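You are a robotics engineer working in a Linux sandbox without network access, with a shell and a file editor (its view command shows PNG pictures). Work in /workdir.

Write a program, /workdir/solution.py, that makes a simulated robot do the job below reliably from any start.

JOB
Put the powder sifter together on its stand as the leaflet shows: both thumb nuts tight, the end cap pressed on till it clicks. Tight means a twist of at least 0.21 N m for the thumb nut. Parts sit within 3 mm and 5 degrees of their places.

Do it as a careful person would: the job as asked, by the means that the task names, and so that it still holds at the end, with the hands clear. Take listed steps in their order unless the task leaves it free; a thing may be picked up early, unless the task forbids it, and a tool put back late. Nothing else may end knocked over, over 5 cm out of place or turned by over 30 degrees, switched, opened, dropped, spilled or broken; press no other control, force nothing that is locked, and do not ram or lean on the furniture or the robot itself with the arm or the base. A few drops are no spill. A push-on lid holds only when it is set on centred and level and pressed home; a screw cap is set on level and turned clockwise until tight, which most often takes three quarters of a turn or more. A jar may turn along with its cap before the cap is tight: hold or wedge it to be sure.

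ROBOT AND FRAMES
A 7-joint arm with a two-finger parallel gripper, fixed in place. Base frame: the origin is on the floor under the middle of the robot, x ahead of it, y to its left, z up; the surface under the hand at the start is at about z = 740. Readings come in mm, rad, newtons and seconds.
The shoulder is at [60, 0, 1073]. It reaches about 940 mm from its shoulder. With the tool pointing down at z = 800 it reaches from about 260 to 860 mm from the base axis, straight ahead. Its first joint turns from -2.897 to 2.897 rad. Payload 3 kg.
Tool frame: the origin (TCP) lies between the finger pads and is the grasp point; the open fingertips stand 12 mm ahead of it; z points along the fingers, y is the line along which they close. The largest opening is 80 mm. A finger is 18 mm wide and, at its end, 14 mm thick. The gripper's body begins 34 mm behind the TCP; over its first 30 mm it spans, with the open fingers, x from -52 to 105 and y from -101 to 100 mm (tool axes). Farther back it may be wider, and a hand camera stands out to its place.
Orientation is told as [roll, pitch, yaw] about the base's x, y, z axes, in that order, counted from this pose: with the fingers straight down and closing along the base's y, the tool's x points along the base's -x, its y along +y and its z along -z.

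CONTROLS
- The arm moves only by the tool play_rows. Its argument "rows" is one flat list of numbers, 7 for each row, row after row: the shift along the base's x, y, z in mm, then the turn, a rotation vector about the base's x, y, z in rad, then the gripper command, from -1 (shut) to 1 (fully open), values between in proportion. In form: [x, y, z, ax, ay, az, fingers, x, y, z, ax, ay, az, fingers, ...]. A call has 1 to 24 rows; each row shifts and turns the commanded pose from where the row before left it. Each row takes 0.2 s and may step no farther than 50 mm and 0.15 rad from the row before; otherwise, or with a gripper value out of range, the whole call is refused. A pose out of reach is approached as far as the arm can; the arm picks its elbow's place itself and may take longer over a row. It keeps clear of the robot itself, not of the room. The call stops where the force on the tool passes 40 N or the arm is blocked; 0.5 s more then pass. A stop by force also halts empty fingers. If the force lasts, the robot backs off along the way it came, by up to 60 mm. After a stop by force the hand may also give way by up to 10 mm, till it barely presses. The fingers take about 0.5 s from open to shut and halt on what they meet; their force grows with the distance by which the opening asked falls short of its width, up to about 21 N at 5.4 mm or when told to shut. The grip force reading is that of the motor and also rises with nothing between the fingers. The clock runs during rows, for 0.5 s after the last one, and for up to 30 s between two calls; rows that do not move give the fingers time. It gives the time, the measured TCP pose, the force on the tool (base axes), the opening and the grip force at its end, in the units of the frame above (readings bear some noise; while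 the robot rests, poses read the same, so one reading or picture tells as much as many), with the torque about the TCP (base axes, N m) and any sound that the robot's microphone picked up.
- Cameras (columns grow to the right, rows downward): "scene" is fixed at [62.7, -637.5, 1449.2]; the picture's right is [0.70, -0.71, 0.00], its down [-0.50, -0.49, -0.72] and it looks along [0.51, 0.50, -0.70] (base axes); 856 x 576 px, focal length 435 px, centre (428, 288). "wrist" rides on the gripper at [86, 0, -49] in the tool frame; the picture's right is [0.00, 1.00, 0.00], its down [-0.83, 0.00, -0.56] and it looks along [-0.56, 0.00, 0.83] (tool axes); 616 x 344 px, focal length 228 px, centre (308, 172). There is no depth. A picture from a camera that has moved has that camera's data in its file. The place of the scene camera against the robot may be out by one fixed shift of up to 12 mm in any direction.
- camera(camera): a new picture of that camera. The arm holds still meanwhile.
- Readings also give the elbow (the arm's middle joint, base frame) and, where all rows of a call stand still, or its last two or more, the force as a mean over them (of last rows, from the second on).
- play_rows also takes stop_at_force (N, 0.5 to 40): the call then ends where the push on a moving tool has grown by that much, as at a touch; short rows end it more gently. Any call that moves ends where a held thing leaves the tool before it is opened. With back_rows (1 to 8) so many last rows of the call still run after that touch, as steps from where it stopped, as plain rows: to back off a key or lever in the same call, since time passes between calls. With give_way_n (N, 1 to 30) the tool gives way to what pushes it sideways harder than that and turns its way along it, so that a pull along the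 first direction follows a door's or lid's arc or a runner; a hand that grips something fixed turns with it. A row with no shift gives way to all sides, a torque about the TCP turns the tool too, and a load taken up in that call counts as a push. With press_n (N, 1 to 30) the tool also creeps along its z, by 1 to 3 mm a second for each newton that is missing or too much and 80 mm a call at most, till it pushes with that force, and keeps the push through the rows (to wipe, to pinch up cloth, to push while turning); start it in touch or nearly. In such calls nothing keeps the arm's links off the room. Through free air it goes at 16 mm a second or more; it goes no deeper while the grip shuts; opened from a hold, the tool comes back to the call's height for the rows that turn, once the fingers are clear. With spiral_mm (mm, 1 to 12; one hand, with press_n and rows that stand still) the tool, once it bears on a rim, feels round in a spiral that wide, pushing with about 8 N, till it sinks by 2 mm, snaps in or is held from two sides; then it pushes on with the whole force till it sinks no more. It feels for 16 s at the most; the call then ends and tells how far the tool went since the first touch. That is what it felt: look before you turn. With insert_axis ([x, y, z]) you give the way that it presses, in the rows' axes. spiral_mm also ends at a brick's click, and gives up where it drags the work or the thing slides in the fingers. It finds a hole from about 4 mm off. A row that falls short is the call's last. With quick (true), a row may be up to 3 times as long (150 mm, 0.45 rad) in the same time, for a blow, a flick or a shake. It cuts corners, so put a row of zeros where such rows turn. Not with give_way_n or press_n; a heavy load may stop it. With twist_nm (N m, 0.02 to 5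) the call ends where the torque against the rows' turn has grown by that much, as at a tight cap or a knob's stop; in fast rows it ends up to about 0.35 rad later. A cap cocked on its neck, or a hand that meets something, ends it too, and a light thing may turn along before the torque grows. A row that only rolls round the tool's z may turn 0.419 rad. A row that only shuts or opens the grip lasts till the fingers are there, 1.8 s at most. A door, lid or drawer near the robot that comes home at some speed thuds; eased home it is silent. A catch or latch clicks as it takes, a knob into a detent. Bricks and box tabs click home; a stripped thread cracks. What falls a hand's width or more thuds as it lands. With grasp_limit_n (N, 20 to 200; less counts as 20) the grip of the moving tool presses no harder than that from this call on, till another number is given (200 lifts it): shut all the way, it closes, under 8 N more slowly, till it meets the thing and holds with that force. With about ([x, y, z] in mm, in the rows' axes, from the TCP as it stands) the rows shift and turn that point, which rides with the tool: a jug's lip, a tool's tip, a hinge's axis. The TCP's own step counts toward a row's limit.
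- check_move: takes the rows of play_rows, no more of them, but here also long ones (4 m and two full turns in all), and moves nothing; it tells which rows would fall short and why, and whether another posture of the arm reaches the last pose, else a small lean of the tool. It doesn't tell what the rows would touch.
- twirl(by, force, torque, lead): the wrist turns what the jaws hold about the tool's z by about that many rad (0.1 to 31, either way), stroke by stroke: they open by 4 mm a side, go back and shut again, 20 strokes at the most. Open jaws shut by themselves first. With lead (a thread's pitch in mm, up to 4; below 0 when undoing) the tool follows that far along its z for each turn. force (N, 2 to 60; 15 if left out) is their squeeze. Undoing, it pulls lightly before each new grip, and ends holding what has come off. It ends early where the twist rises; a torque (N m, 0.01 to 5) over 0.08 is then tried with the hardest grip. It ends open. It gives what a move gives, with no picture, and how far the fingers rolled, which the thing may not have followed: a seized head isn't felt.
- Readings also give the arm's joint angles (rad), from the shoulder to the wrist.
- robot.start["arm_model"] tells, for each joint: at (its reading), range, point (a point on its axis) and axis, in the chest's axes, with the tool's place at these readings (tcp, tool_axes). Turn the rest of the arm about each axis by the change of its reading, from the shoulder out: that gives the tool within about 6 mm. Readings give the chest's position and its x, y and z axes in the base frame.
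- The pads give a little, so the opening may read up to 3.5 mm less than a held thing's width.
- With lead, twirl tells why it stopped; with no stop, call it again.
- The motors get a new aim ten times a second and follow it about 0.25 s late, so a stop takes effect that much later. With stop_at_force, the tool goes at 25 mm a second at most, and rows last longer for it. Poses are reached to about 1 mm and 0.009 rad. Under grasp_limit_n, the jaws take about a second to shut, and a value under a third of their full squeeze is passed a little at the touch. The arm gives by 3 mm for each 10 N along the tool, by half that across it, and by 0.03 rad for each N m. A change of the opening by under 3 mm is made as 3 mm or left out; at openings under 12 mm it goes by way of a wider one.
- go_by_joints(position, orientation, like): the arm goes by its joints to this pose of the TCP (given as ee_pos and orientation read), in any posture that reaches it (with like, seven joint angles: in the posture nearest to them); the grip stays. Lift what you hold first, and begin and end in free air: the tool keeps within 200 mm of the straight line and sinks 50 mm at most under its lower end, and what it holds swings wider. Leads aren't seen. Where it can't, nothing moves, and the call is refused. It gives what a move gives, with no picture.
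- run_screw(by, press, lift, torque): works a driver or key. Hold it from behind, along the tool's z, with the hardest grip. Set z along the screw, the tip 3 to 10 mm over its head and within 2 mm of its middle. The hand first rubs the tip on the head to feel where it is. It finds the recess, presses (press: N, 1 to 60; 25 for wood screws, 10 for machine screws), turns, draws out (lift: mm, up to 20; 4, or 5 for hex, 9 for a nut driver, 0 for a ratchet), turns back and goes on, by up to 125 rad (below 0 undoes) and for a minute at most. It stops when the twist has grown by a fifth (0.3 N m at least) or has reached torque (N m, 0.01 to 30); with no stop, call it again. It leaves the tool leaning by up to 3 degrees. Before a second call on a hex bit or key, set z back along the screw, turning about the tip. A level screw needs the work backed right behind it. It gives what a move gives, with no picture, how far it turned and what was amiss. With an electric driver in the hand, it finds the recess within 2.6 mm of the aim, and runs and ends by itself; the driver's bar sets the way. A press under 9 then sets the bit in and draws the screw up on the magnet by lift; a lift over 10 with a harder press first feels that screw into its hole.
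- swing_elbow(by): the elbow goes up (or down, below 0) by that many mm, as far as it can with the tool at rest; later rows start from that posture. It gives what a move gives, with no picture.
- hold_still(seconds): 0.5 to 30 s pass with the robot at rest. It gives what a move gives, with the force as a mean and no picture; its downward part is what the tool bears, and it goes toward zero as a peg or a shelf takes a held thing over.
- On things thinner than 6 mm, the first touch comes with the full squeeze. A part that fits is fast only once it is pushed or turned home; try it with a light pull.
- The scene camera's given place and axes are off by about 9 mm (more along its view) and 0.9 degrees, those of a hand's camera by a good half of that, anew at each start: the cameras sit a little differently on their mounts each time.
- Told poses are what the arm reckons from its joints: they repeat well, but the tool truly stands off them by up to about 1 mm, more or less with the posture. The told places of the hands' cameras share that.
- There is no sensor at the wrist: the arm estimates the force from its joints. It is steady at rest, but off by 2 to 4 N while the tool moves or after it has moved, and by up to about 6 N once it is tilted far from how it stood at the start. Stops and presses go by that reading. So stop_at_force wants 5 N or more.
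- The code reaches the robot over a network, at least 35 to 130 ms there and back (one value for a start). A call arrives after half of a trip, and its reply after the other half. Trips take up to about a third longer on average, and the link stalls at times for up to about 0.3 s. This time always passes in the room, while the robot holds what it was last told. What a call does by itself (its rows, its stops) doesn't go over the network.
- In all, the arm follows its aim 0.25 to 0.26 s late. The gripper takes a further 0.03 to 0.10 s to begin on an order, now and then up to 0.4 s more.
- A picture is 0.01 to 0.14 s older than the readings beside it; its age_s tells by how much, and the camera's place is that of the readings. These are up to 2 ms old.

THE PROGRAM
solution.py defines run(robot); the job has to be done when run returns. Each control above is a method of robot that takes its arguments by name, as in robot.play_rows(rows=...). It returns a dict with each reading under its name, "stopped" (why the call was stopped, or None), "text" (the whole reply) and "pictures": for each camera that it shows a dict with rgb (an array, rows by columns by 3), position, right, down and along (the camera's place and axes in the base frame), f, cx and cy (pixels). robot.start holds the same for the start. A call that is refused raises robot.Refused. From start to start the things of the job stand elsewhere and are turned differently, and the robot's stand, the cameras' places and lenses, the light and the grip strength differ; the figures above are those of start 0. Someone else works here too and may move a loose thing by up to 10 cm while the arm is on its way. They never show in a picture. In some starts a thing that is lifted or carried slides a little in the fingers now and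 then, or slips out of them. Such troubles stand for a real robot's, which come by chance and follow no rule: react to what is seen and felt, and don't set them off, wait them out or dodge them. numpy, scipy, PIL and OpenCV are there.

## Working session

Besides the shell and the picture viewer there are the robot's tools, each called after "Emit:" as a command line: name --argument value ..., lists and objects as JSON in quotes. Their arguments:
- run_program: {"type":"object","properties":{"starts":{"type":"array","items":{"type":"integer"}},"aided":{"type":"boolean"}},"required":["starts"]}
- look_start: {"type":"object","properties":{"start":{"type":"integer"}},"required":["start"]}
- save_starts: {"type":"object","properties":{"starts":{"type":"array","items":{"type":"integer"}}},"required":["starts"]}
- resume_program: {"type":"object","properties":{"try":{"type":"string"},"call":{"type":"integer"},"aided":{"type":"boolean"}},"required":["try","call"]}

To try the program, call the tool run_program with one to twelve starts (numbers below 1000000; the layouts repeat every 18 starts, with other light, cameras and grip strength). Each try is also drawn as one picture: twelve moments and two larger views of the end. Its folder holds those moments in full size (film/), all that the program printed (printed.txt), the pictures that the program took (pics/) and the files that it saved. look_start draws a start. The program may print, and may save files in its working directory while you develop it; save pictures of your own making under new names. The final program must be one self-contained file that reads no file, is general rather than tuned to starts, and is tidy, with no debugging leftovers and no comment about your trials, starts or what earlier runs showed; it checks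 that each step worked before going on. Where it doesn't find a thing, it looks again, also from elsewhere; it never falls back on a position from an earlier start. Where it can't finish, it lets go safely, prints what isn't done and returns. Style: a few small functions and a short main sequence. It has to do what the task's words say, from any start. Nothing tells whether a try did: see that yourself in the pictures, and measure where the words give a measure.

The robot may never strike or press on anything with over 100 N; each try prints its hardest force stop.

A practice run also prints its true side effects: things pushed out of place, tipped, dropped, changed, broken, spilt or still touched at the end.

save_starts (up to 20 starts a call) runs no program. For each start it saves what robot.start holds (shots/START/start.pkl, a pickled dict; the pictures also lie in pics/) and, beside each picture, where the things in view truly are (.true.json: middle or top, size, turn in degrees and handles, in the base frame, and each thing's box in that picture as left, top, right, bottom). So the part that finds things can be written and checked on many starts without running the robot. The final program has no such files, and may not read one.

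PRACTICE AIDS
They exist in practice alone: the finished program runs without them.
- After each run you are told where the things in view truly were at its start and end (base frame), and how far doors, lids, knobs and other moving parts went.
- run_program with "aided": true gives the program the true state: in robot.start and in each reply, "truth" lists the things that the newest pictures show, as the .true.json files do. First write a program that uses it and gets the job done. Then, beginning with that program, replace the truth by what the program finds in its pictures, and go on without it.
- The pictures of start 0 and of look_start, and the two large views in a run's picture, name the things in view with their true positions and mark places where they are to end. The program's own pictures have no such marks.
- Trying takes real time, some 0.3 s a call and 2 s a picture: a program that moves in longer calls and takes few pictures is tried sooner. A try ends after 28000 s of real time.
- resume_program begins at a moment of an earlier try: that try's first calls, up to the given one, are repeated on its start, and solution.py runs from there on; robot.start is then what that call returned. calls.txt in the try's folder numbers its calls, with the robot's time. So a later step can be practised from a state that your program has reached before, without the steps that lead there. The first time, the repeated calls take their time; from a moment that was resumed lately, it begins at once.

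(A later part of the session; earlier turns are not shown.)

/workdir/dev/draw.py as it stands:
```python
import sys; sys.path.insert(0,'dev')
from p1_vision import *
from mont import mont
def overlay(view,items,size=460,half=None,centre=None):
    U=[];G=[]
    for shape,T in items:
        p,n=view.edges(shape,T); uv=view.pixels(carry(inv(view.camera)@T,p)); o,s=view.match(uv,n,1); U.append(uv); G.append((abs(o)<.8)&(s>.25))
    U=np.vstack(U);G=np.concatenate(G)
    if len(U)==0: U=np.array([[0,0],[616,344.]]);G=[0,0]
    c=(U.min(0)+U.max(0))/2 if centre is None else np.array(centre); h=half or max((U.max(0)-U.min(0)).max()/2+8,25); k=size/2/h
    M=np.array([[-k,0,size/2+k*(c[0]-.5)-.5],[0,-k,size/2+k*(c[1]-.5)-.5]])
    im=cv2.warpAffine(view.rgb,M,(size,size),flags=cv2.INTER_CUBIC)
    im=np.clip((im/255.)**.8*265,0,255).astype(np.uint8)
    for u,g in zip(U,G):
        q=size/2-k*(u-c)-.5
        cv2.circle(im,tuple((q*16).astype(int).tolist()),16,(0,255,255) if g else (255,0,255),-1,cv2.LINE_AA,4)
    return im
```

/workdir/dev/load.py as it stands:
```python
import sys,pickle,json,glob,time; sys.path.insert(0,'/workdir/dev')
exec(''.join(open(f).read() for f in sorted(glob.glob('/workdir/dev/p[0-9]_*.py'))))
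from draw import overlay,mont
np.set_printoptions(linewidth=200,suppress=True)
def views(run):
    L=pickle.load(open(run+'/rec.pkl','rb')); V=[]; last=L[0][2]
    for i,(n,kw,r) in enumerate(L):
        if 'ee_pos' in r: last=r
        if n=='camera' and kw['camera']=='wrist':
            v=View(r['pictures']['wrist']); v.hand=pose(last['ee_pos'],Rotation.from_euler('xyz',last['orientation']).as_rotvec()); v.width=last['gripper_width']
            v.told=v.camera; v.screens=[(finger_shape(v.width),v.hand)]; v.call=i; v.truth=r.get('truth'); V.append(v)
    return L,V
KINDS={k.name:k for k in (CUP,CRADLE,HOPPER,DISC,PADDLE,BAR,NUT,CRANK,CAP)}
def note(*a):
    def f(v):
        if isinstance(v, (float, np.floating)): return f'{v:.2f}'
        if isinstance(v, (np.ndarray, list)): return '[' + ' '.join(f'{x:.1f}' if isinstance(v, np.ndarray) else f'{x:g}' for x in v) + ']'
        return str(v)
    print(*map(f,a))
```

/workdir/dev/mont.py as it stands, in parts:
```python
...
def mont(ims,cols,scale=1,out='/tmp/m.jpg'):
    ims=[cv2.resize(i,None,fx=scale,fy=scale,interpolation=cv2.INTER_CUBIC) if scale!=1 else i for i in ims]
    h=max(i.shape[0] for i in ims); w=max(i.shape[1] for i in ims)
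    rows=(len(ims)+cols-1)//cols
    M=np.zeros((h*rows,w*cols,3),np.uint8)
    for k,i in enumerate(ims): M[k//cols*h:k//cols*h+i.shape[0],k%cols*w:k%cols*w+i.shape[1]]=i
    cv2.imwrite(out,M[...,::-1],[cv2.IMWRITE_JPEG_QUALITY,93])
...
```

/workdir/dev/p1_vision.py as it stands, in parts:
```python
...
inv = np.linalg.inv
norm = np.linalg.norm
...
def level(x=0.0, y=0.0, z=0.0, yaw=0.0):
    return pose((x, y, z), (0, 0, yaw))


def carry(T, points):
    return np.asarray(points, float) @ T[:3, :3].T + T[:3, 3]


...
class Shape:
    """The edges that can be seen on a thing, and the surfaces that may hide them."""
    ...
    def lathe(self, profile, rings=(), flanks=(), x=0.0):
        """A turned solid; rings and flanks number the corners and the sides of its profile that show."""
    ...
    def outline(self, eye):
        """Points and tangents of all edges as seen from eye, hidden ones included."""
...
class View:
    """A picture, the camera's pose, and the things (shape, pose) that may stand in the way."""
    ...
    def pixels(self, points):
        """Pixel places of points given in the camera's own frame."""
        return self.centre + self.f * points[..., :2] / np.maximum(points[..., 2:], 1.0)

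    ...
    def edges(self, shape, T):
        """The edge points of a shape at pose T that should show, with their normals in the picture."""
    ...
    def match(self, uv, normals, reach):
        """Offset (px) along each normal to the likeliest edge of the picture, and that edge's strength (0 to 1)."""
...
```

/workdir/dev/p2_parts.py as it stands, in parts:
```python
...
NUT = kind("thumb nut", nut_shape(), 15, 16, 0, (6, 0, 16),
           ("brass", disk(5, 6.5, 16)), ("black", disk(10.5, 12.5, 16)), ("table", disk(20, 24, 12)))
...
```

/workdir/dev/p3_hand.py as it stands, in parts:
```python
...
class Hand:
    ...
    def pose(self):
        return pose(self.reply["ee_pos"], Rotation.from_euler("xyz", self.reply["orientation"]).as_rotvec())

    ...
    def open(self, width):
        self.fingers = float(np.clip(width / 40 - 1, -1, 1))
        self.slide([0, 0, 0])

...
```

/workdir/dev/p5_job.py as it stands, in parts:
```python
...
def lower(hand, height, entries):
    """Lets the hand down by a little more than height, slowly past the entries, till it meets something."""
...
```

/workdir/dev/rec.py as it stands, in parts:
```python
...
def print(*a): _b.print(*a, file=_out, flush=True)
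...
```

View /workdir/runs/013_start53/film.png

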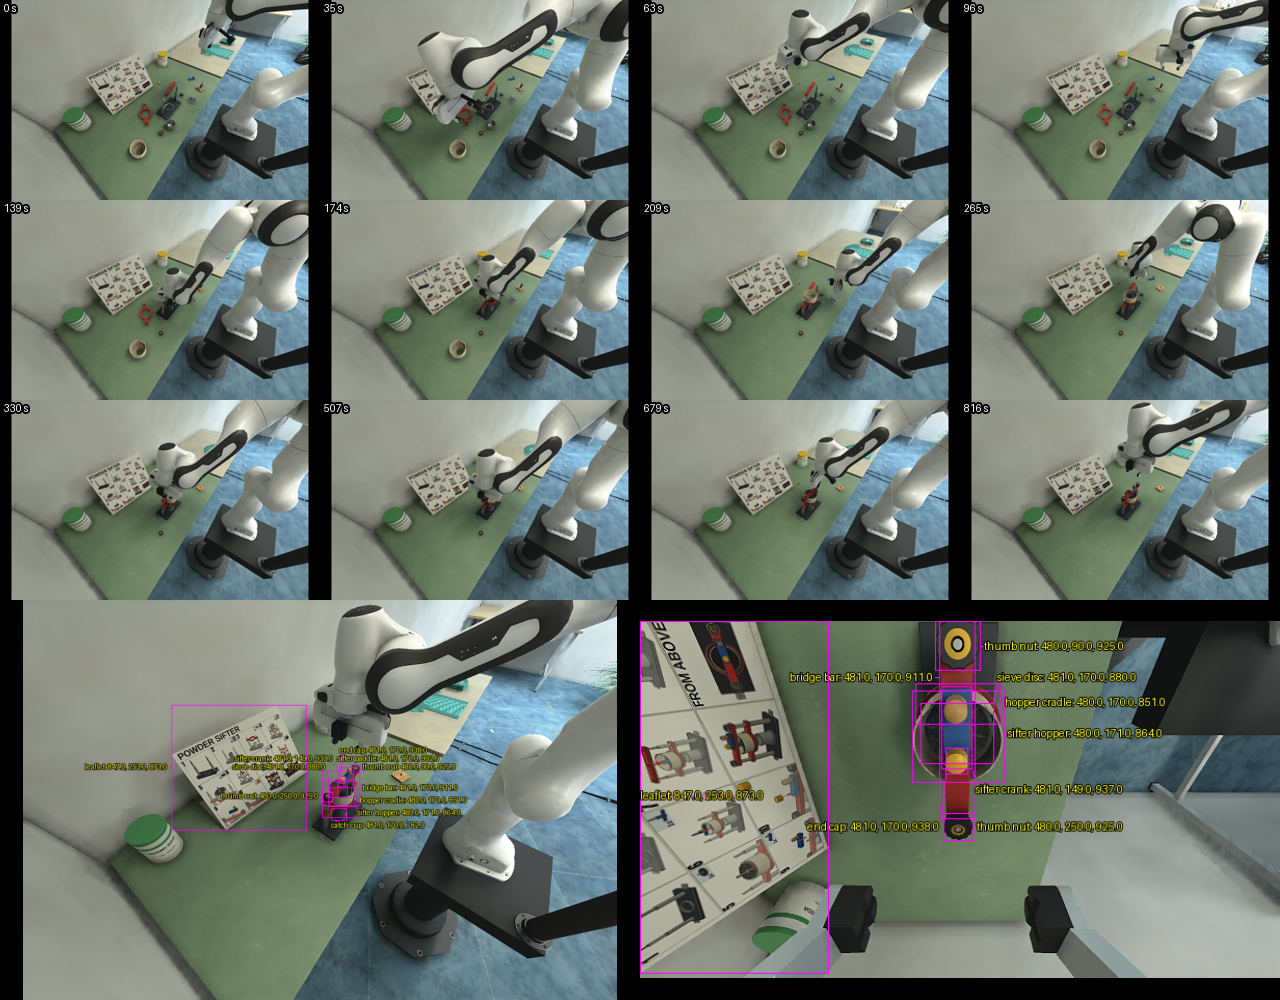

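```bash
cd /workdir && grep -n -A60 "thumb nut" runs/013_start54/log.txt | cut -c1-170 | grep -v "held\|drift" | head -70; cat > /tmp/a.py <<'EOF'
exec(open('/workdir/dev/load.py').read())
for run in ('runs/013_start53','runs/013_start54'):
    L,V=views(run)
    for i,(n,kw,r) in enumerate(L):
        t=r.get('text','')
        if any(w in t.lower() for w in ('sound','click','thud','heard','crack')): print(run,i,n,[l for l in t.split('\n') if any(w in l.lower() for w in ('sound','click','thud','heard','crack'))])
print(L[-6][2]['text']); print(L[-6][2].keys())
EOF
python /tmp/a.py
```

```text
85:185 thumb nut
86-185   grip 1.30 [0.0 0.0 16.0] gaps [41.6 32.9 37.0 50.0 58.5 99.0] twist 0.54 lean 0.00 stretch 431.89
87-189   approach [-1.2 -0.3 -0.7] [411.5 -362.7 739.4] 0.56
90-196   seating 0.78 [6.4 18.6 35.4 29.2 99.0 99.0] 0.90
93-200   lowered [0.2 0.2 19.8] [-0.6 0.2 12.4] [0.9 1.2 1.6] stopped in row 10: the force on the tool changed b
95-201   BLOCKED [-0.6 0.3 12.5] 0.10
98-205   lowered [-0.2 0.1 16.8] [-1.9 0.7 7.4] [3.8 -0.3 1.3] stopped in row 9: the force on the tool changed by
100-210   twirl 18.85 7 None [0.7 -0.1 21.6] [0.003 -0.004 -2.632]
101-211   twirl 11.00 5 None [0.3 0.3 19.4] [-0.014 -0.009 -1.073]
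102-212   twirl 6.00 4 None [0.5 0.1 18.5] [-0.028 -0.011 -0.794]
103-213   twirl 1.81 4 the twist at the wrist rose to the torque asked for [-0.0 -0.3 17.7] [-0.013 0.023 0.208]
104-230   twists [-0.11 0.19 0.48 0.39 0.42 0.21 0.38 0.12 0.03 0.04 -0.01 0.18 0.35] [27.7 27.7 27.7 28 28.3 28.3 28.3 28.3 28 27.7 27.7 28] 25.90
106-233   rests [0.1 -0.1 -0.3] 0.00 0.60
107:233 thumb nut
108-233   grip 45.58 [0.0 0.0 18.0] gaps [26.2 26.4 20.3 17.8 20.3 20.3] twist 2.18 lean 14.00 stretch 660.80
109-237   approach [0.5 -1.8 0.0] [642.5 -408.9 740.1] 0.47
112-243   seating 1.70 [5.7 18.6 34.9 34.9 99.0 99.0] 0.62
115-249   lowered [0.4 -0.3 18.3] [-0.3 0.1 12.4] [-1.3 -0.4 -0.6] stopped in row 9: the force on the tool changed by
117-250   BLOCKED [-0.3 0.1 12.4] 0.31
120-255   lowered [0.3 0.2 16.5] [-0.5 0.7 7.0] [-1.0 -0.4 -1.4] stopped in row 10: the force on the tool changed b
122-261   twirl 18.68 7 None [-0.3 -0.4 19.9] [0.002 -0.002 -2.967]
123-262   twirl 11.00 5 None [-0.1 -0.1 17.9] [-0.007 0.007 -1.414]
124-263   twirl 6.00 4 None [0.1 -1.1 17.1] [-0.014 0.007 -1.134]
125-264   twirl 2.25 4 the twist at the wrist rose to the torque asked for [-0.5 -1.1 16.2] [0.007 0.01 0.726]
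126-279   twists [0.08 0.22 0.39 0.11 0.12 -0.07 0.11 0.37 0.43 0.11 0.18 0.21 -0.1] [28.3 28.3 28.3 28 27.7 27.7 27.7 27.7 28 28.3 28.3 28.3] 25.90
128-282   rests [0.3 -0.3 -0.1] -0.00 0.66
129-282 sifter crank
130-282   grip 13.91 [16.0 0.0 14.0] gaps [35.9 27.8 23.6 42.0 87.1 20.6] twist -0.85 lean 0.00 stretch 576.91
131-286   approach [0.0 -0.7 -0.5] [464.0 -528.4 739.6] 0.88
134-294   seating 4.57 [5.4 15.1 29.7 29.7 95.7 99.0] 1.30
137-297   base [-0.1 0.0] 0.88 [0.3 0.2]
138-301   lowered [0.0 0.5 23.5] [-0.4 0.2 -1.5] [-1.2 -0.4 2.2] stopped in row 18: the force on the tool changed b
141-305   base [-0.1 -0.1] 0.59 [0.1 0.3]
142-305   rests [0.4 0.2 0.0] 0.06 0.75
143-305 end cap
144-305   grip 16.46 [0.0 0.0 14.0] gaps [41.0 31.1 28.5 48.0 36.6 50.0] twist 0.63 lean 0.00 stretch 504.81
145-309   approach [0.1 0.4 0.1] [424.2 -451.3 740.2] 0.99
148-315   seating 11.84 [3.8 19.7 26.9 25.4 91.4 99.0] 1.28
151-317   base [-0.5 0.3] 0.70 [-0.8 0.0]
152-320   lowered [-0.5 0.1 12.5] [-0.5 0.6 1.5] [-1.4 -1.2 3.5] stopped in row 13: the force on the tool changed b
154-329   touch stopped in row 8: the force on the tool changed by as much as was asked; the commanded pose now lies on the row's line, as far along as the tool got [0.9 
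155-330   press 10 [0.2 -0.1 28.3] [-1.4 2.6 8.4] {'heard': 'snap'}
156-331   press 15 [1.5 -0.9 28.4] [-2.6 2.5 14.9] {}
157-332   press 20 [1.6 -0.7 28.3] [-3.0 1.6 19.9] {}
158-333   press 25 [1.6 -1.0 28.3] [-2.7 2.0 25.5] {}
159-334   press 30 [2.1 -0.9 28.2] [-4.8 2.2 29.4] {}
161-338   base [-0.0 -0.0] 0.07 [-0.8 0.7]
162-338   rests [1.3 0.4 2.3] -0.00 0.94
163-339 DONE
runs/013_start53 339 play_rows ['heard: snap']
runs/013_start54 330 play_rows ['heard: snap']
clock: 835.4
ee_pos: [603.6, -290.0, 957.3]
orientation: [-0.011, 0.0, 0.79]
ft_force: [-4.8, 2.2, 29.4]
mean force: [-4.13, 2.24, 29.26]
wrist_torque: [-0.14, -0.06, -0.14]
gripper_width: 0.0
grip_force: 19.9
joint angles: [-0.384, 0.328, -0.112, 1.941, 0.044, 0.866, -1.309]
elbow: [222.9, -76.0, 1346.0]
joints allow a turn about the tool's z of: [3.84, -2.443]
chest position: [-0.7, 0.3, 1073.0]
chest axes: [[1.0, 0.0, 0.0007], [0.0, 1.0, -0.0003], [-0.0007, 0.0003, 1.0]]
dict_keys(['stopped', 'text', 'clock', 'ee_pos', 'orientation', 'ft_force', 'mean force', 'wrist_torque', 'gripper_width', 'grip_force', 'joint angles', 'elbow', "joints allow a turn about the tool's z of", 'chest position', 'chest axes', 'pictures'])
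```

```bash
cd /workdir && ls start0 start0/pics shots/17 shots/17/pics; cat shots/17/pics/*scene*.true.json | head -c 1800; cat > /tmp/a.py <<'EOF'
exec(open('/workdir/dev/load.py').read())
L,V=views('runs/013_start53')
ims=[]
for v in V:
    if v.call in (175,176,183,191,208,235,236,244,248,275,303,304,337,340,342,355):
        print(v.call)
        im=v.rgb[::-1,::-1][40:240,208:408]
        im=cv2.resize(im,(400,400),interpolation=cv2.INTER_CUBIC); im=np.ascontiguousarray(im); cv2.putText(im,str(v.call),(5,20),0,0.7,(255,255,0),2); ims.append(im)
mont(ims,4)
EOF
python /tmp/a.py; cat dev/mont.py
```

```text
shots/17:
pics
start.pkl

shots/17/pics:
000_scene.json
000_scene.png
000_scene.true.json
000_wrist.json
000_wrist.png
000_wrist.true.json

start0:
pics

start0/pics:
000_scene.json
000_scene.png
000_wrist.json
000_wrist.png
{"time_s": 0.0, "things": [{"name": "catch cup", "centre": [383.0, 299.0, 770.0], "size": [55.0, 55.0, 60.0], "yaw": 8.0, "tilt": 0, "foot_top_z": [740.0, 800.0], "box": [504, 426, 544, 471]}, {"name": "hopper cradle", "centre": [587.0, 322.0, 746.0], "size": [186.0, 94.0, 12.0], "yaw": 138.0, "tilt": 0, "foot_top_z": [740.0, 752.0], "box": [445, 314, 495, 394]}, {"name": "sifter hopper", "centre": [442.0, 537.0, 776.0], "size": [86.0, 86.0, 72.0], "yaw": 62.0, "tilt": 0, "foot_top_z": [740.0, 812.0], "box": [345, 413, 401, 476]}, {"name": "sieve disc", "centre": [374.0, -10.0, 759.0], "size": [78.0, 78.0, 38.0], "yaw": -161.0, "tilt": 0, "foot_top_z": [740.0, 778.0], "box": [658, 395, 705, 438]}, {"name": "sifter paddle", "centre": [378.0, -180.0, 788.0], "size": [74.0, 16.0, 72.0], "yaw": -108.0, "tilt": 0, "foot_top_z": [752.0, 824.0], "box": [741, 372, 792, 394]}, {"name": "bridge bar", "centre": [589.0, -13.0, 746.0], "size": [186.0, 24.0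, 12.0], "yaw": 100.0, "tilt": 0, "foot_top_z": [740.0, 752.0], "box": [581, 298, 658, 339]}, {"name": "sifter crank", "centre": [500.0, -250.0, 759.0], "size": [64.0, 22.0, 39.0], "yaw": -122.0, "tilt": 0, "foot_top_z": [740.0, 779.0], "box": [725, 320, 769, 340]}, {"name": "thumb nut", "centre": [471.0, -5.0, 748.0], "size": [29.0, 29.0, 16.0], "yaw": -163.0, "tilt": 0, "foot_top_z": [740.0, 756.0], "box": [640, 359, 659, 375]}, {"name": "thumb nut", "centre": [408.0, 373.0, 748.0], "size": [29.0, 29.0, 16.0], "yaw": -166.0, "tilt": 0, "foot_top_z": [740.0, 756.0], "box": [466, 438, 484, 458]}, {"name": "end cap", "centre": [717.0, -10.0, 748.0], "size": [18.0, 18.0, 15.0], "yaw": 141.0, "tilt": 0, "foot_top_z": [740.0, 755.0], "box": [585, 268, 594, 278]}]}176
183
191
208
236
244
248
275
304
337
340
355
import sys,pickle,numpy as np,cv2
def mont(ims,cols,scale=1,out='/tmp/m.jpg'):
    ims=[cv2.resize(i,None,fx=scale,fy=scale,interpolation=cv2.INTER_CUBIC) if scale!=1 else i for i in ims]
    h=max(i.shape[0] for i in ims); w=max(i.shape[1] for i in ims)
    rows=(len(ims)+cols-1)//cols
    M=np.zeros((h*rows,w*cols,3),np.uint8)
    for k,i in enumerate(ims): M[k//cols*h:k//cols*h+i.shape[0],k%cols*w:k%cols*w+i.shape[1]]=i
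    cv2.imwrite(out,M[...,::-1],[cv2.IMWRITE_JPEG_QUALITY,93])
if __name__=='__main__':
    L=pickle.load(open(sys.argv[1]+'/log.pkl','rb'))
    idx=eval(sys.argv[2]); 
    mont([np.ascontiguousarray(L[i]['pic']['rgb'][::-1,::-1]) for i in idx],int(sys.argv[3]),float(sys.argv[4]))
```

View /tmp/m.jpg

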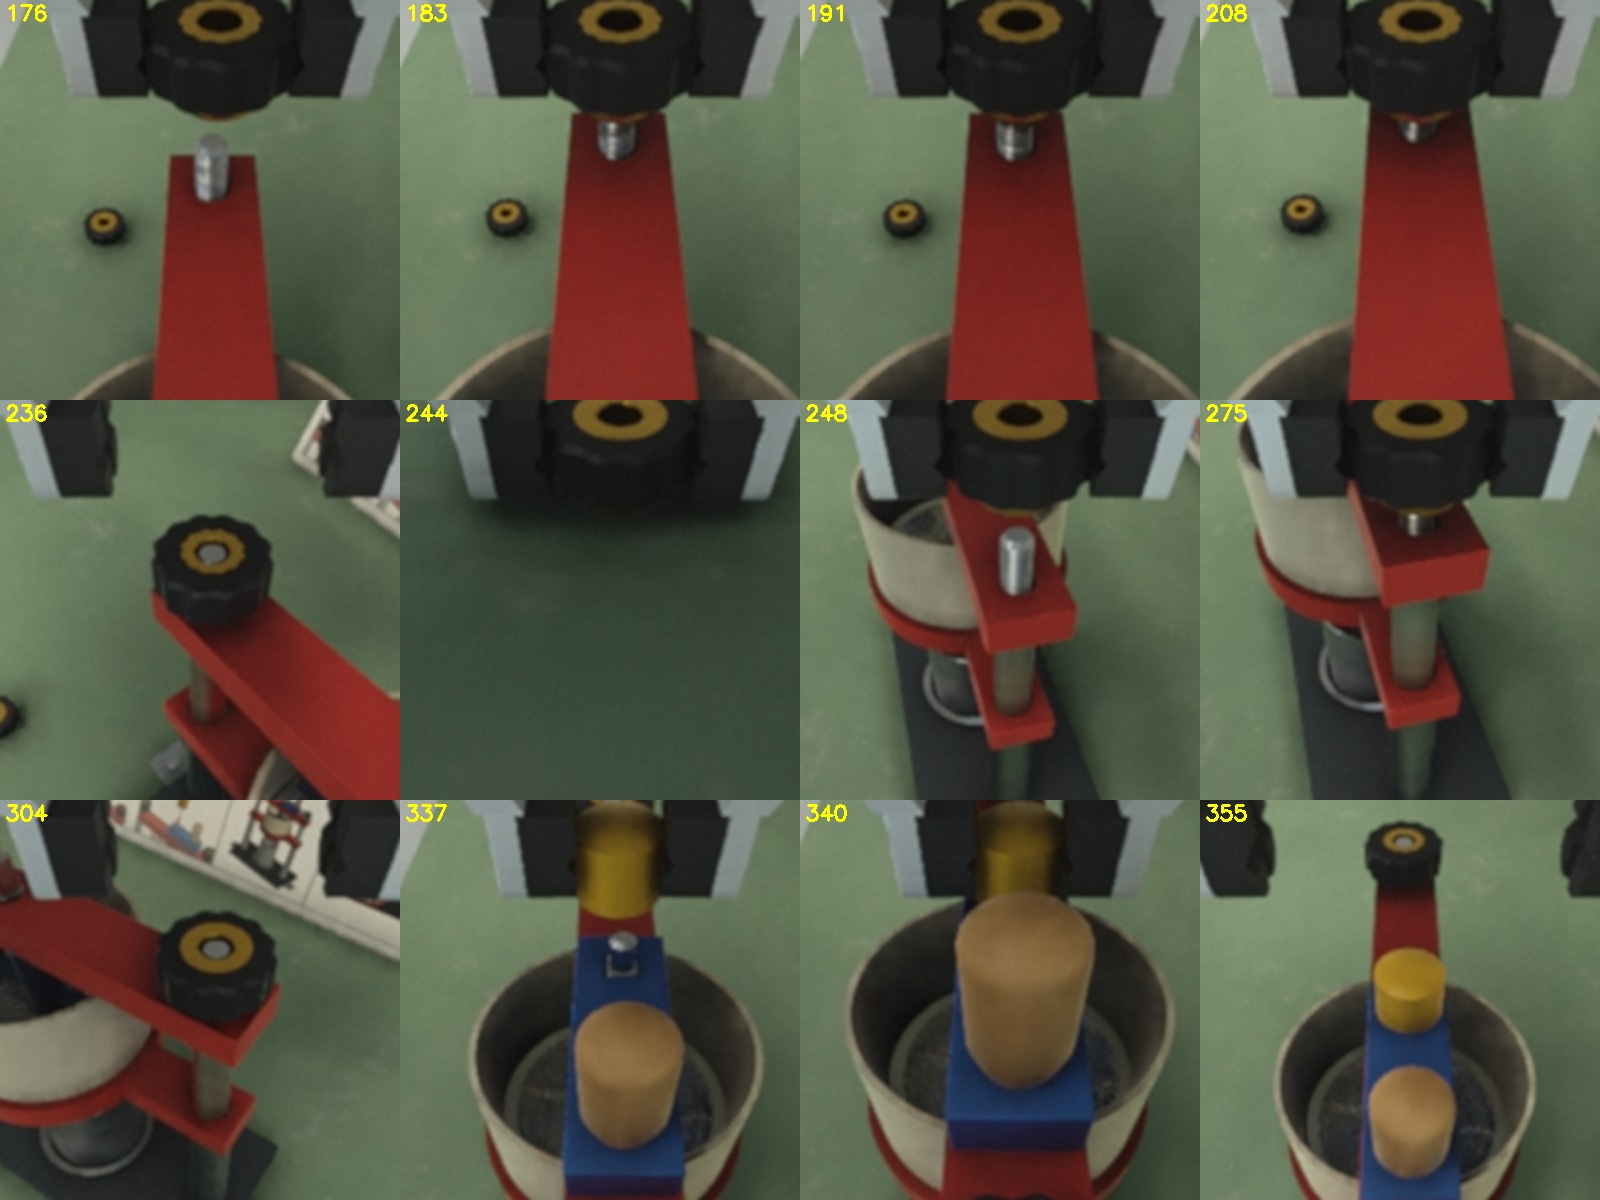

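```bash
cd /workdir && cat dev/dims2.py; cat > /tmp/a.py <<'EOF'
exec(open('/workdir/dev/load.py').read())
L,V=views('runs/013_start53')
err=pose((3.4,-1.8,5.4),np.array([-7.3,5.0,-3.4])*1e-3)
mount=inv(pose(L[0][2]['ee_pos'],Rotation.from_euler('xyz',L[0][2]['orientation']).as_rotvec()))@View(L[0][2]['pictures']['wrist']).camera@err
for v in V: v.camera=v.hand@mount
D={v.call:v for v in V}
stand=level(480.6,170.2,740.7,-np.pi/2)
ims=[]
for c,T in ((167,level(471.3,-5,740.5)),(240,level(408,373,740.5)),(236,stand@level(-80.3,0.1,176.7)),(304,stand@level(80.2,0.6,176.7)),(176,D[176].hand@pose((0,0,-16))),(248,D[248].hand@pose((0,0,-16)))):
    v=D[c]; v.screens=[]
    uv=v.pixels(carry(inv(v.camera)@T,[(0,0,9)]))[0]
    h=22*v.f/norm(v.camera[:3,3]-T[:3,3])
    k=530/2/h; M=np.array([[-k,0,265+k*(uv[0]-.5)-.5],[0,-k,265+k*(uv[1]-.5)-.5]])
    im=cv2.warpAffine(v.rgb,M,(530,530),flags=cv2.INTER_CUBIC); im=np.clip((im/255.)**.55*290,0,255).astype(np.uint8)
    p,n=v.edges(NUT.shape,T)
    for u in v.pixels(carry(inv(v.camera)@T,p)):
        q=265-k*(u-uv)-.5; cv2.circle(im,tuple((q*16).astype(int).tolist()),20,(0,255,255),-1,cv2.LINE_AA,4)
    ims.append(im)
mont(ims,3)
EOF
python /tmp/a.py
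```

```text
exec(open('dev/load.py').read())
def fitdims(make,p0,sp,views,poses,psp,iters=(2,1.5,1,1,1,1,1)):
    p=np.array(p0,float); sp=np.array(sp,float); poses=[T.copy() for T in poses]; X=np.zeros((len(views),6))
    for reach in iters:
        n=len(p)+6*len(views); H=np.eye(n); g=np.r_[(p0-p)/sp,(-X/np.array(psp)).ravel()]; sh=[]
        S=make(p); Sn=[make(p+d) for d in np.diag(sp*1e-3)]
        for i,v in enumerate(views):
            T=poses[i]@pose(X[i,:3],X[i,3:]); loc=inv(v.camera)@T; eye=inv(loc)[:3,3]
            allp,_=S.outline(eye); pts,nr=v.edges(S,T)
            idx=[np.argmin(norm(allp-q,axis=1)) for q in pts]
            uv=v.pixels(carry(loc,pts)); o,s=v.match(uv,nr,reach); w=2*s/(1+(o/(.6*reach))**2)**2
            J=np.zeros((n,len(pts)))
            for k,s2 in enumerate(Sn):
                q=s2.outline(eye)[0]
                if len(q)==len(allp): J[k]=((v.pixels(carry(loc,q[idx]))-uv)*nr).sum(1)*1e3
            for k in range(6):
                x=X[i].copy(); x[k]+=psp[i][k]*1e-3
                J[len(p)+6*i+k]=((v.pixels(carry(inv(v.camera)@poses[i]@pose(x[:3],x[3:]),pts))-uv)*nr).sum(1)*1e3
            H+=(J*w)@J.T; g+=J@(w*o); sh.append(np.mean((abs(o)<.8)&(s>.25)))
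        d=np.linalg.solve(H,g); p+=sp*d[:len(p)]; X+=np.array(psp)*d[len(p):].reshape(-1,6)
    print(p.round(2),(sp*np.sqrt(np.diag(inv(H)))[:len(p)]).round(2),np.round(sh,2)); print(np.c_[X[:,:3].round(2),np.degrees(X[:,3:]).round(2)])
    return p,[T@pose(x[:3],x[3:]) for T,x in zip(poses,X)]
L,V=views('runs/008_start17')
M=pose((1.4,2.9,0.2),np.array([-6.5,-12.2,8.9])/1e3)
for v in V: v.camera=v.told@M
if __name__=='__main__':
    def mk(p):
        R,r,rc,zc,hw,h,rh,ln=p
        s=Shape().lathe([(r,0),(R,0),(R,h),(rc,h),(r,zc),(r,0)],rings=(0,3,4))
        for side in (-1,1):
            s.box((66*side-27,-hw,0),(66*side+27,hw,h),edges=False).ring(rh,h,80*side).ring(rh,0,80*side) if 0 else s.box((66*side-27,-hw,0),(66*side+27,hw,h),edges=False).ring(rh,h,80*side)
            for z in (0,h):
                s.ring(R,z,arc=np.pi/2*side+np.array([-1.31,1.31]))
                s.line((45.5*side,-hw,z),(ln*side,-hw,z),(ln*side,hw,z),(45.5*side,hw,z))
        return s
    T0,sh=fit_level(V[15:17],CRADLE,level(586.2,321.1,740,np.radians(138)),reach=3); print(T0[:3,3],sh)
    held=inv(V[17].hand)@T0
    vs=V[15:20]; poses=[T0,T0]+[v.hand@held for v in V[17:20]]
    psp=[(2,2,.3,.003,.003,.02)]*2+[(2,2,.3,.01,.01,.03)]*3
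    p,Ts=fitdims(mk,np.array([47,36.6,38,10.5,12,12,7,93]),[.5,.5,1,1,.5,.3,.5,.5],vs,poses,psp)
    mont([overlay(v,[(mk(p),T)],size=800) for v,T in list(zip(vs,Ts))[1::3]],2)
```

View /tmp/m.jpg

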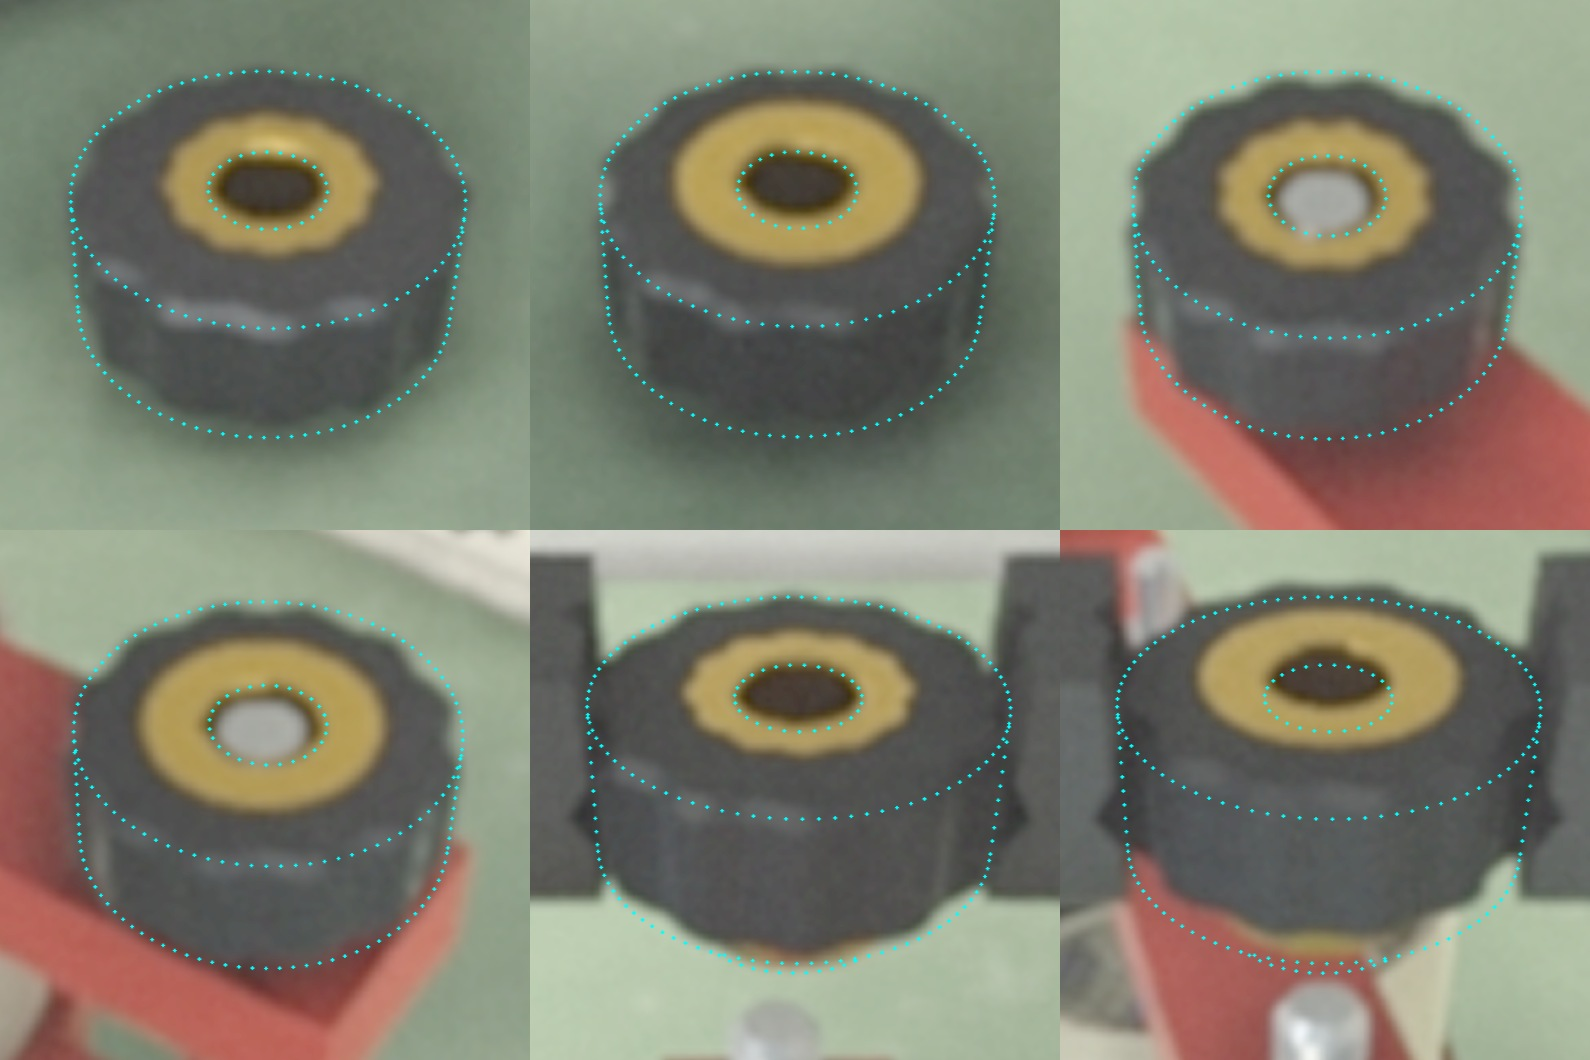

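```bash
cd /workdir && grep -n "SLID\|BLOCK\|TROUBLE\|MOVED\|ROOM\|rests\|survey\|mount" runs/013_start54/log.txt | cut -c1-150; cat >> dev/load.py <<'EOF'
def calibrated(run):
    """views with the calibrated mount, the stand pose (from the log)"""
    import re
    L,V=views(run)
    line=[l for l in open(run+'/log.txt') if ' mount ' in l][-1]
    g=[np.array(x.split(),float) for x in re.findall(r'\[(.*?)\]',line)]
    yaw=float(line.split(']')[-1].split()[0])
    mount=inv(pose(L[0][2]['ee_pos'],Rotation.from_euler('xyz',L[0][2]['orientation']).as_rotvec()))@View(L[0][2]['pictures']['wrist']).camera@pose(g[0],g[1]*1e-3)
    for v in V: v.camera=v.hand@mount
    return L,{v.call:v for v in V},level(*g[2],np.radians(yaw))
def fitdims(make,p0,sp,views,poses,psp,iters=(2,1.5,1,1,1,1,1)):
    p=np.array(p0,float); sp=np.array(sp,float); poses=[T.copy() for T in poses]; X=np.zeros((len(views),6))
    for reach in iters:
        n=len(p)+6*len(views); H=np.eye(n); g=np.r_[(p0-p)/sp,(-X/np.array(psp)).ravel()]; sh=[]
        S=make(p); Sn=[make(p+d) for d in np.diag(sp*1e-3)]
        for i,v in enumerate(views):
            T=poses[i]@pose(X[i,:3],X[i,3:]); loc=inv(v.camera)@T; eye=inv(loc)[:3,3]
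            allp,_=S.outline(eye); pts,nr=v.edges(S,T)
            idx=[np.argmin(norm(allp-q,axis=1)) for q in pts]
            uv=v.pixels(carry(loc,pts)); o,s=v.match(uv,nr,reach); w=2*s/(1+(o/(.6*reach))**2)**2
            J=np.zeros((n,len(pts)))
            for k,s2 in enumerate(Sn):
                q=s2.outline(eye)[0]
                if len(q)==len(allp): J[k]=((v.pixels(carry(loc,q[idx]))-uv)*nr).sum(1)*1e3
            for k in range(6):
                x=X[i].copy(); x[k]+=psp[i][k]*1e-3
                J[len(p)+6*i+k]=((v.pixels(carry(inv(v.camera)@poses[i]@pose(x[:3],x[3:]),pts))-uv)*nr).sum(1)*1e3
            H+=(J*w)@J.T; g+=J@(w*o); sh.append(np.mean((abs(o)<.8)&(s>.25)))
        d=np.linalg.solve(H,g); p+=sp*d[:len(p)]; X+=np.array(psp)*d[len(p):].reshape(-1,6)
    print(p.round(2),(sp*np.sqrt(np.diag(inv(H)))[:len(p)]).round(2),np.round(sh,2)); print(np.c_[X[:,:3].round(2),np.degrees(X[:,3:]).round(2)])
    return p,[T@pose(x[:3],x[3:]) for T,x in zip(poses,X)]
EOF
cat > /tmp/a.py <<'EOF'
exec(open('/workdir/dev/load.py').read())
L,D,stand=calibrated('runs/013_start53')
L2,D2,stand2=calibrated('runs/013_start54')
items=[(D[167],level(471.3,-5,740.5)),(D[240],level(408,373,740.5)),(D[236],stand@level(-80.3,0.1,176.7)),(D[304],stand@level(80.2,0.6,176.7)),(D[176],D[176].hand@pose((0,0,-16))),(D[248],D[248].hand@pose((0,0,-15))),
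 (D2[189],level(411.3,-362.7,740.3)),(D2[233],stand2@level(-80,0,176.7)),(D2[237],level(642.8,-408.5,740.3)),(D2[282],stand2@level(80,0,176.7))]
def mk(p):
    Rt,Rb,zb,rh,r1,r2,rb=p
    return Shape(1.0).lathe([(rb,0),(rb,zb),(Rb,zb),(Rt,15.8),(r2,16),(r1,16),(rh,16),(rh,0)],rings=(0,2,3,4,5,6),flanks=(0,2))
psp=[(1,1,.3,.003,.003,1e-6)]*len(items); psp[4]=psp[5]=(1,1,1,.003,.003,1e-6)
p,Ts=fitdims(mk,np.array([13.6,13.8,6.3,4.0,7.3,8.9,8.4]),[.5,.5,1,.3,.3,.3,.5],[v for v,_ in items],[T for _,T in items],psp)
mont([overlay(v,[(mk(p),T)],size=400) for (v,_),T in zip(items,Ts)],4)
EOF
python /tmp/a.py
```

```text
1: 10 mount [1.2 3.3 -2.1] [-1.5 -7.9 -2.3] [600.9 -289.7 740.1] -135.01 0.82
2: 24 survey 6 bar[ 566. -615.]0.97 crank[ 464. -527.]0.94 disc[ 316. -409.]0.88 cradle[ 792. -118.]0.82 cap[ 425. -450.]0.79 hopper[616. -90.]0.77 nu
14: 44   rests [0.2 -0.4 0.0] 0.00 0.83
20: 56 TROUBLE the hopper cradle is not in the fingers
21: 77 survey 9 bar[ 567. -615.]0.96 crank[ 464. -528.]0.93 disc[ 316. -410.]0.89 cradle[ 793. -119.]0.87 cap[ 424. -452.]0.81 hopper[616. -90.]0.77 n
32: 98   rests [-0.5 0.1 -0.3] -0.25 0.79
36:108   held [-0.2 1.2 -0.2] [0.1 -0.1 -0.1] [-0.0 1.1 -0.4] [0.2 0.0 -0.0] 0.72 0.87 3.40 SLID
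46:120   rests [-0.1 0.5 -0.6] 0.00 0.82
58:141   rests [0.0 -0.1 0.3] 0.00 0.82
72:163   rests [-0.6 0.6 0.0] -0.35 0.76
84:185   rests [0.1 0.5 -0.4] -0.02 0.95
88:194   held [0.6 -0.1 -0.0] [0.0 0.0 0.0] [1.6 -0.1 -0.5] [0.0 1.2 -0.0] 0.46 0.60 27.70 SLID
91:198   held [-0.9 -0.3 -0.0] [-0.0 -0.0 -0.0] [1.0 0.2 -3.2] [-0.0 0.9 0.1] 0.11 0.74 27.40 SLID
95:201   BLOCKED [-0.6 0.3 12.5] 0.10
106:233   rests [0.1 -0.1 -0.3] 0.00 0.60
113:245   held [0.2 0.2 -0.1] [0.0 0.1 -0.1] [1.4 0.1 -1.1] [0.0 1.2 -0.1] 0.62 0.83 27.70 SLID
117:250   BLOCKED [-0.3 0.1 12.4] 0.31
128:282   rests [0.3 -0.3 -0.1] -0.00 0.66
133:294   held [0.1 0.1 -0.1] [0.0 -0.0 0.2] [1.0 0.1 -1.7] [-0.3 0.7 0.2] 0.71 0.89 21.30 SLID
142:305   rests [0.4 0.2 0.0] 0.06 0.75
147:315   held [-0.1 -0.0 0.1] [0.0 0.0 0.0] [1.3 -0.1 -1.2] [0.0 2.2 -0.0] 0.74 0.96 17.10 SLID
162:338   rests [1.3 0.4 2.3] -0.00 0.94
[13.62 14.66  6.11  4.15  7.45  8.72  8.46] [0.03 0.06 0.1  0.03 0.03 0.03 0.14] [0.57 0.62 0.57 0.58 0.59 0.55 0.54 0.6  0.54 0.58]
[[ 0.51  0.65  0.   -0.    0.01  0.  ]
 [ 0.22  0.74  0.24  0.01 -0.01 -0.  ]
 [-0.17 -0.11  0.14 -0.02 -0.03  0.  ]
 [-0.3  -0.19  0.25  0.02 -0.01 -0.  ]
 [ 0.58 -0.02  0.16 -0.01 -0.03  0.  ]
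 [ 1.09 -0.04 -0.05  0.    0.01 -0.  ]
 [ 0.11  0.08 -0.17  0.01  0.01  0.  ]
 [-0.5   0.07 -0.01 -0.03 -0.01 -0.  ]
 [ 0.05  0.19  0.02  0.04  0.02 -0.  ]
 [-0.27  0.14  0.07  0.   -0.03  0.  ]]
```

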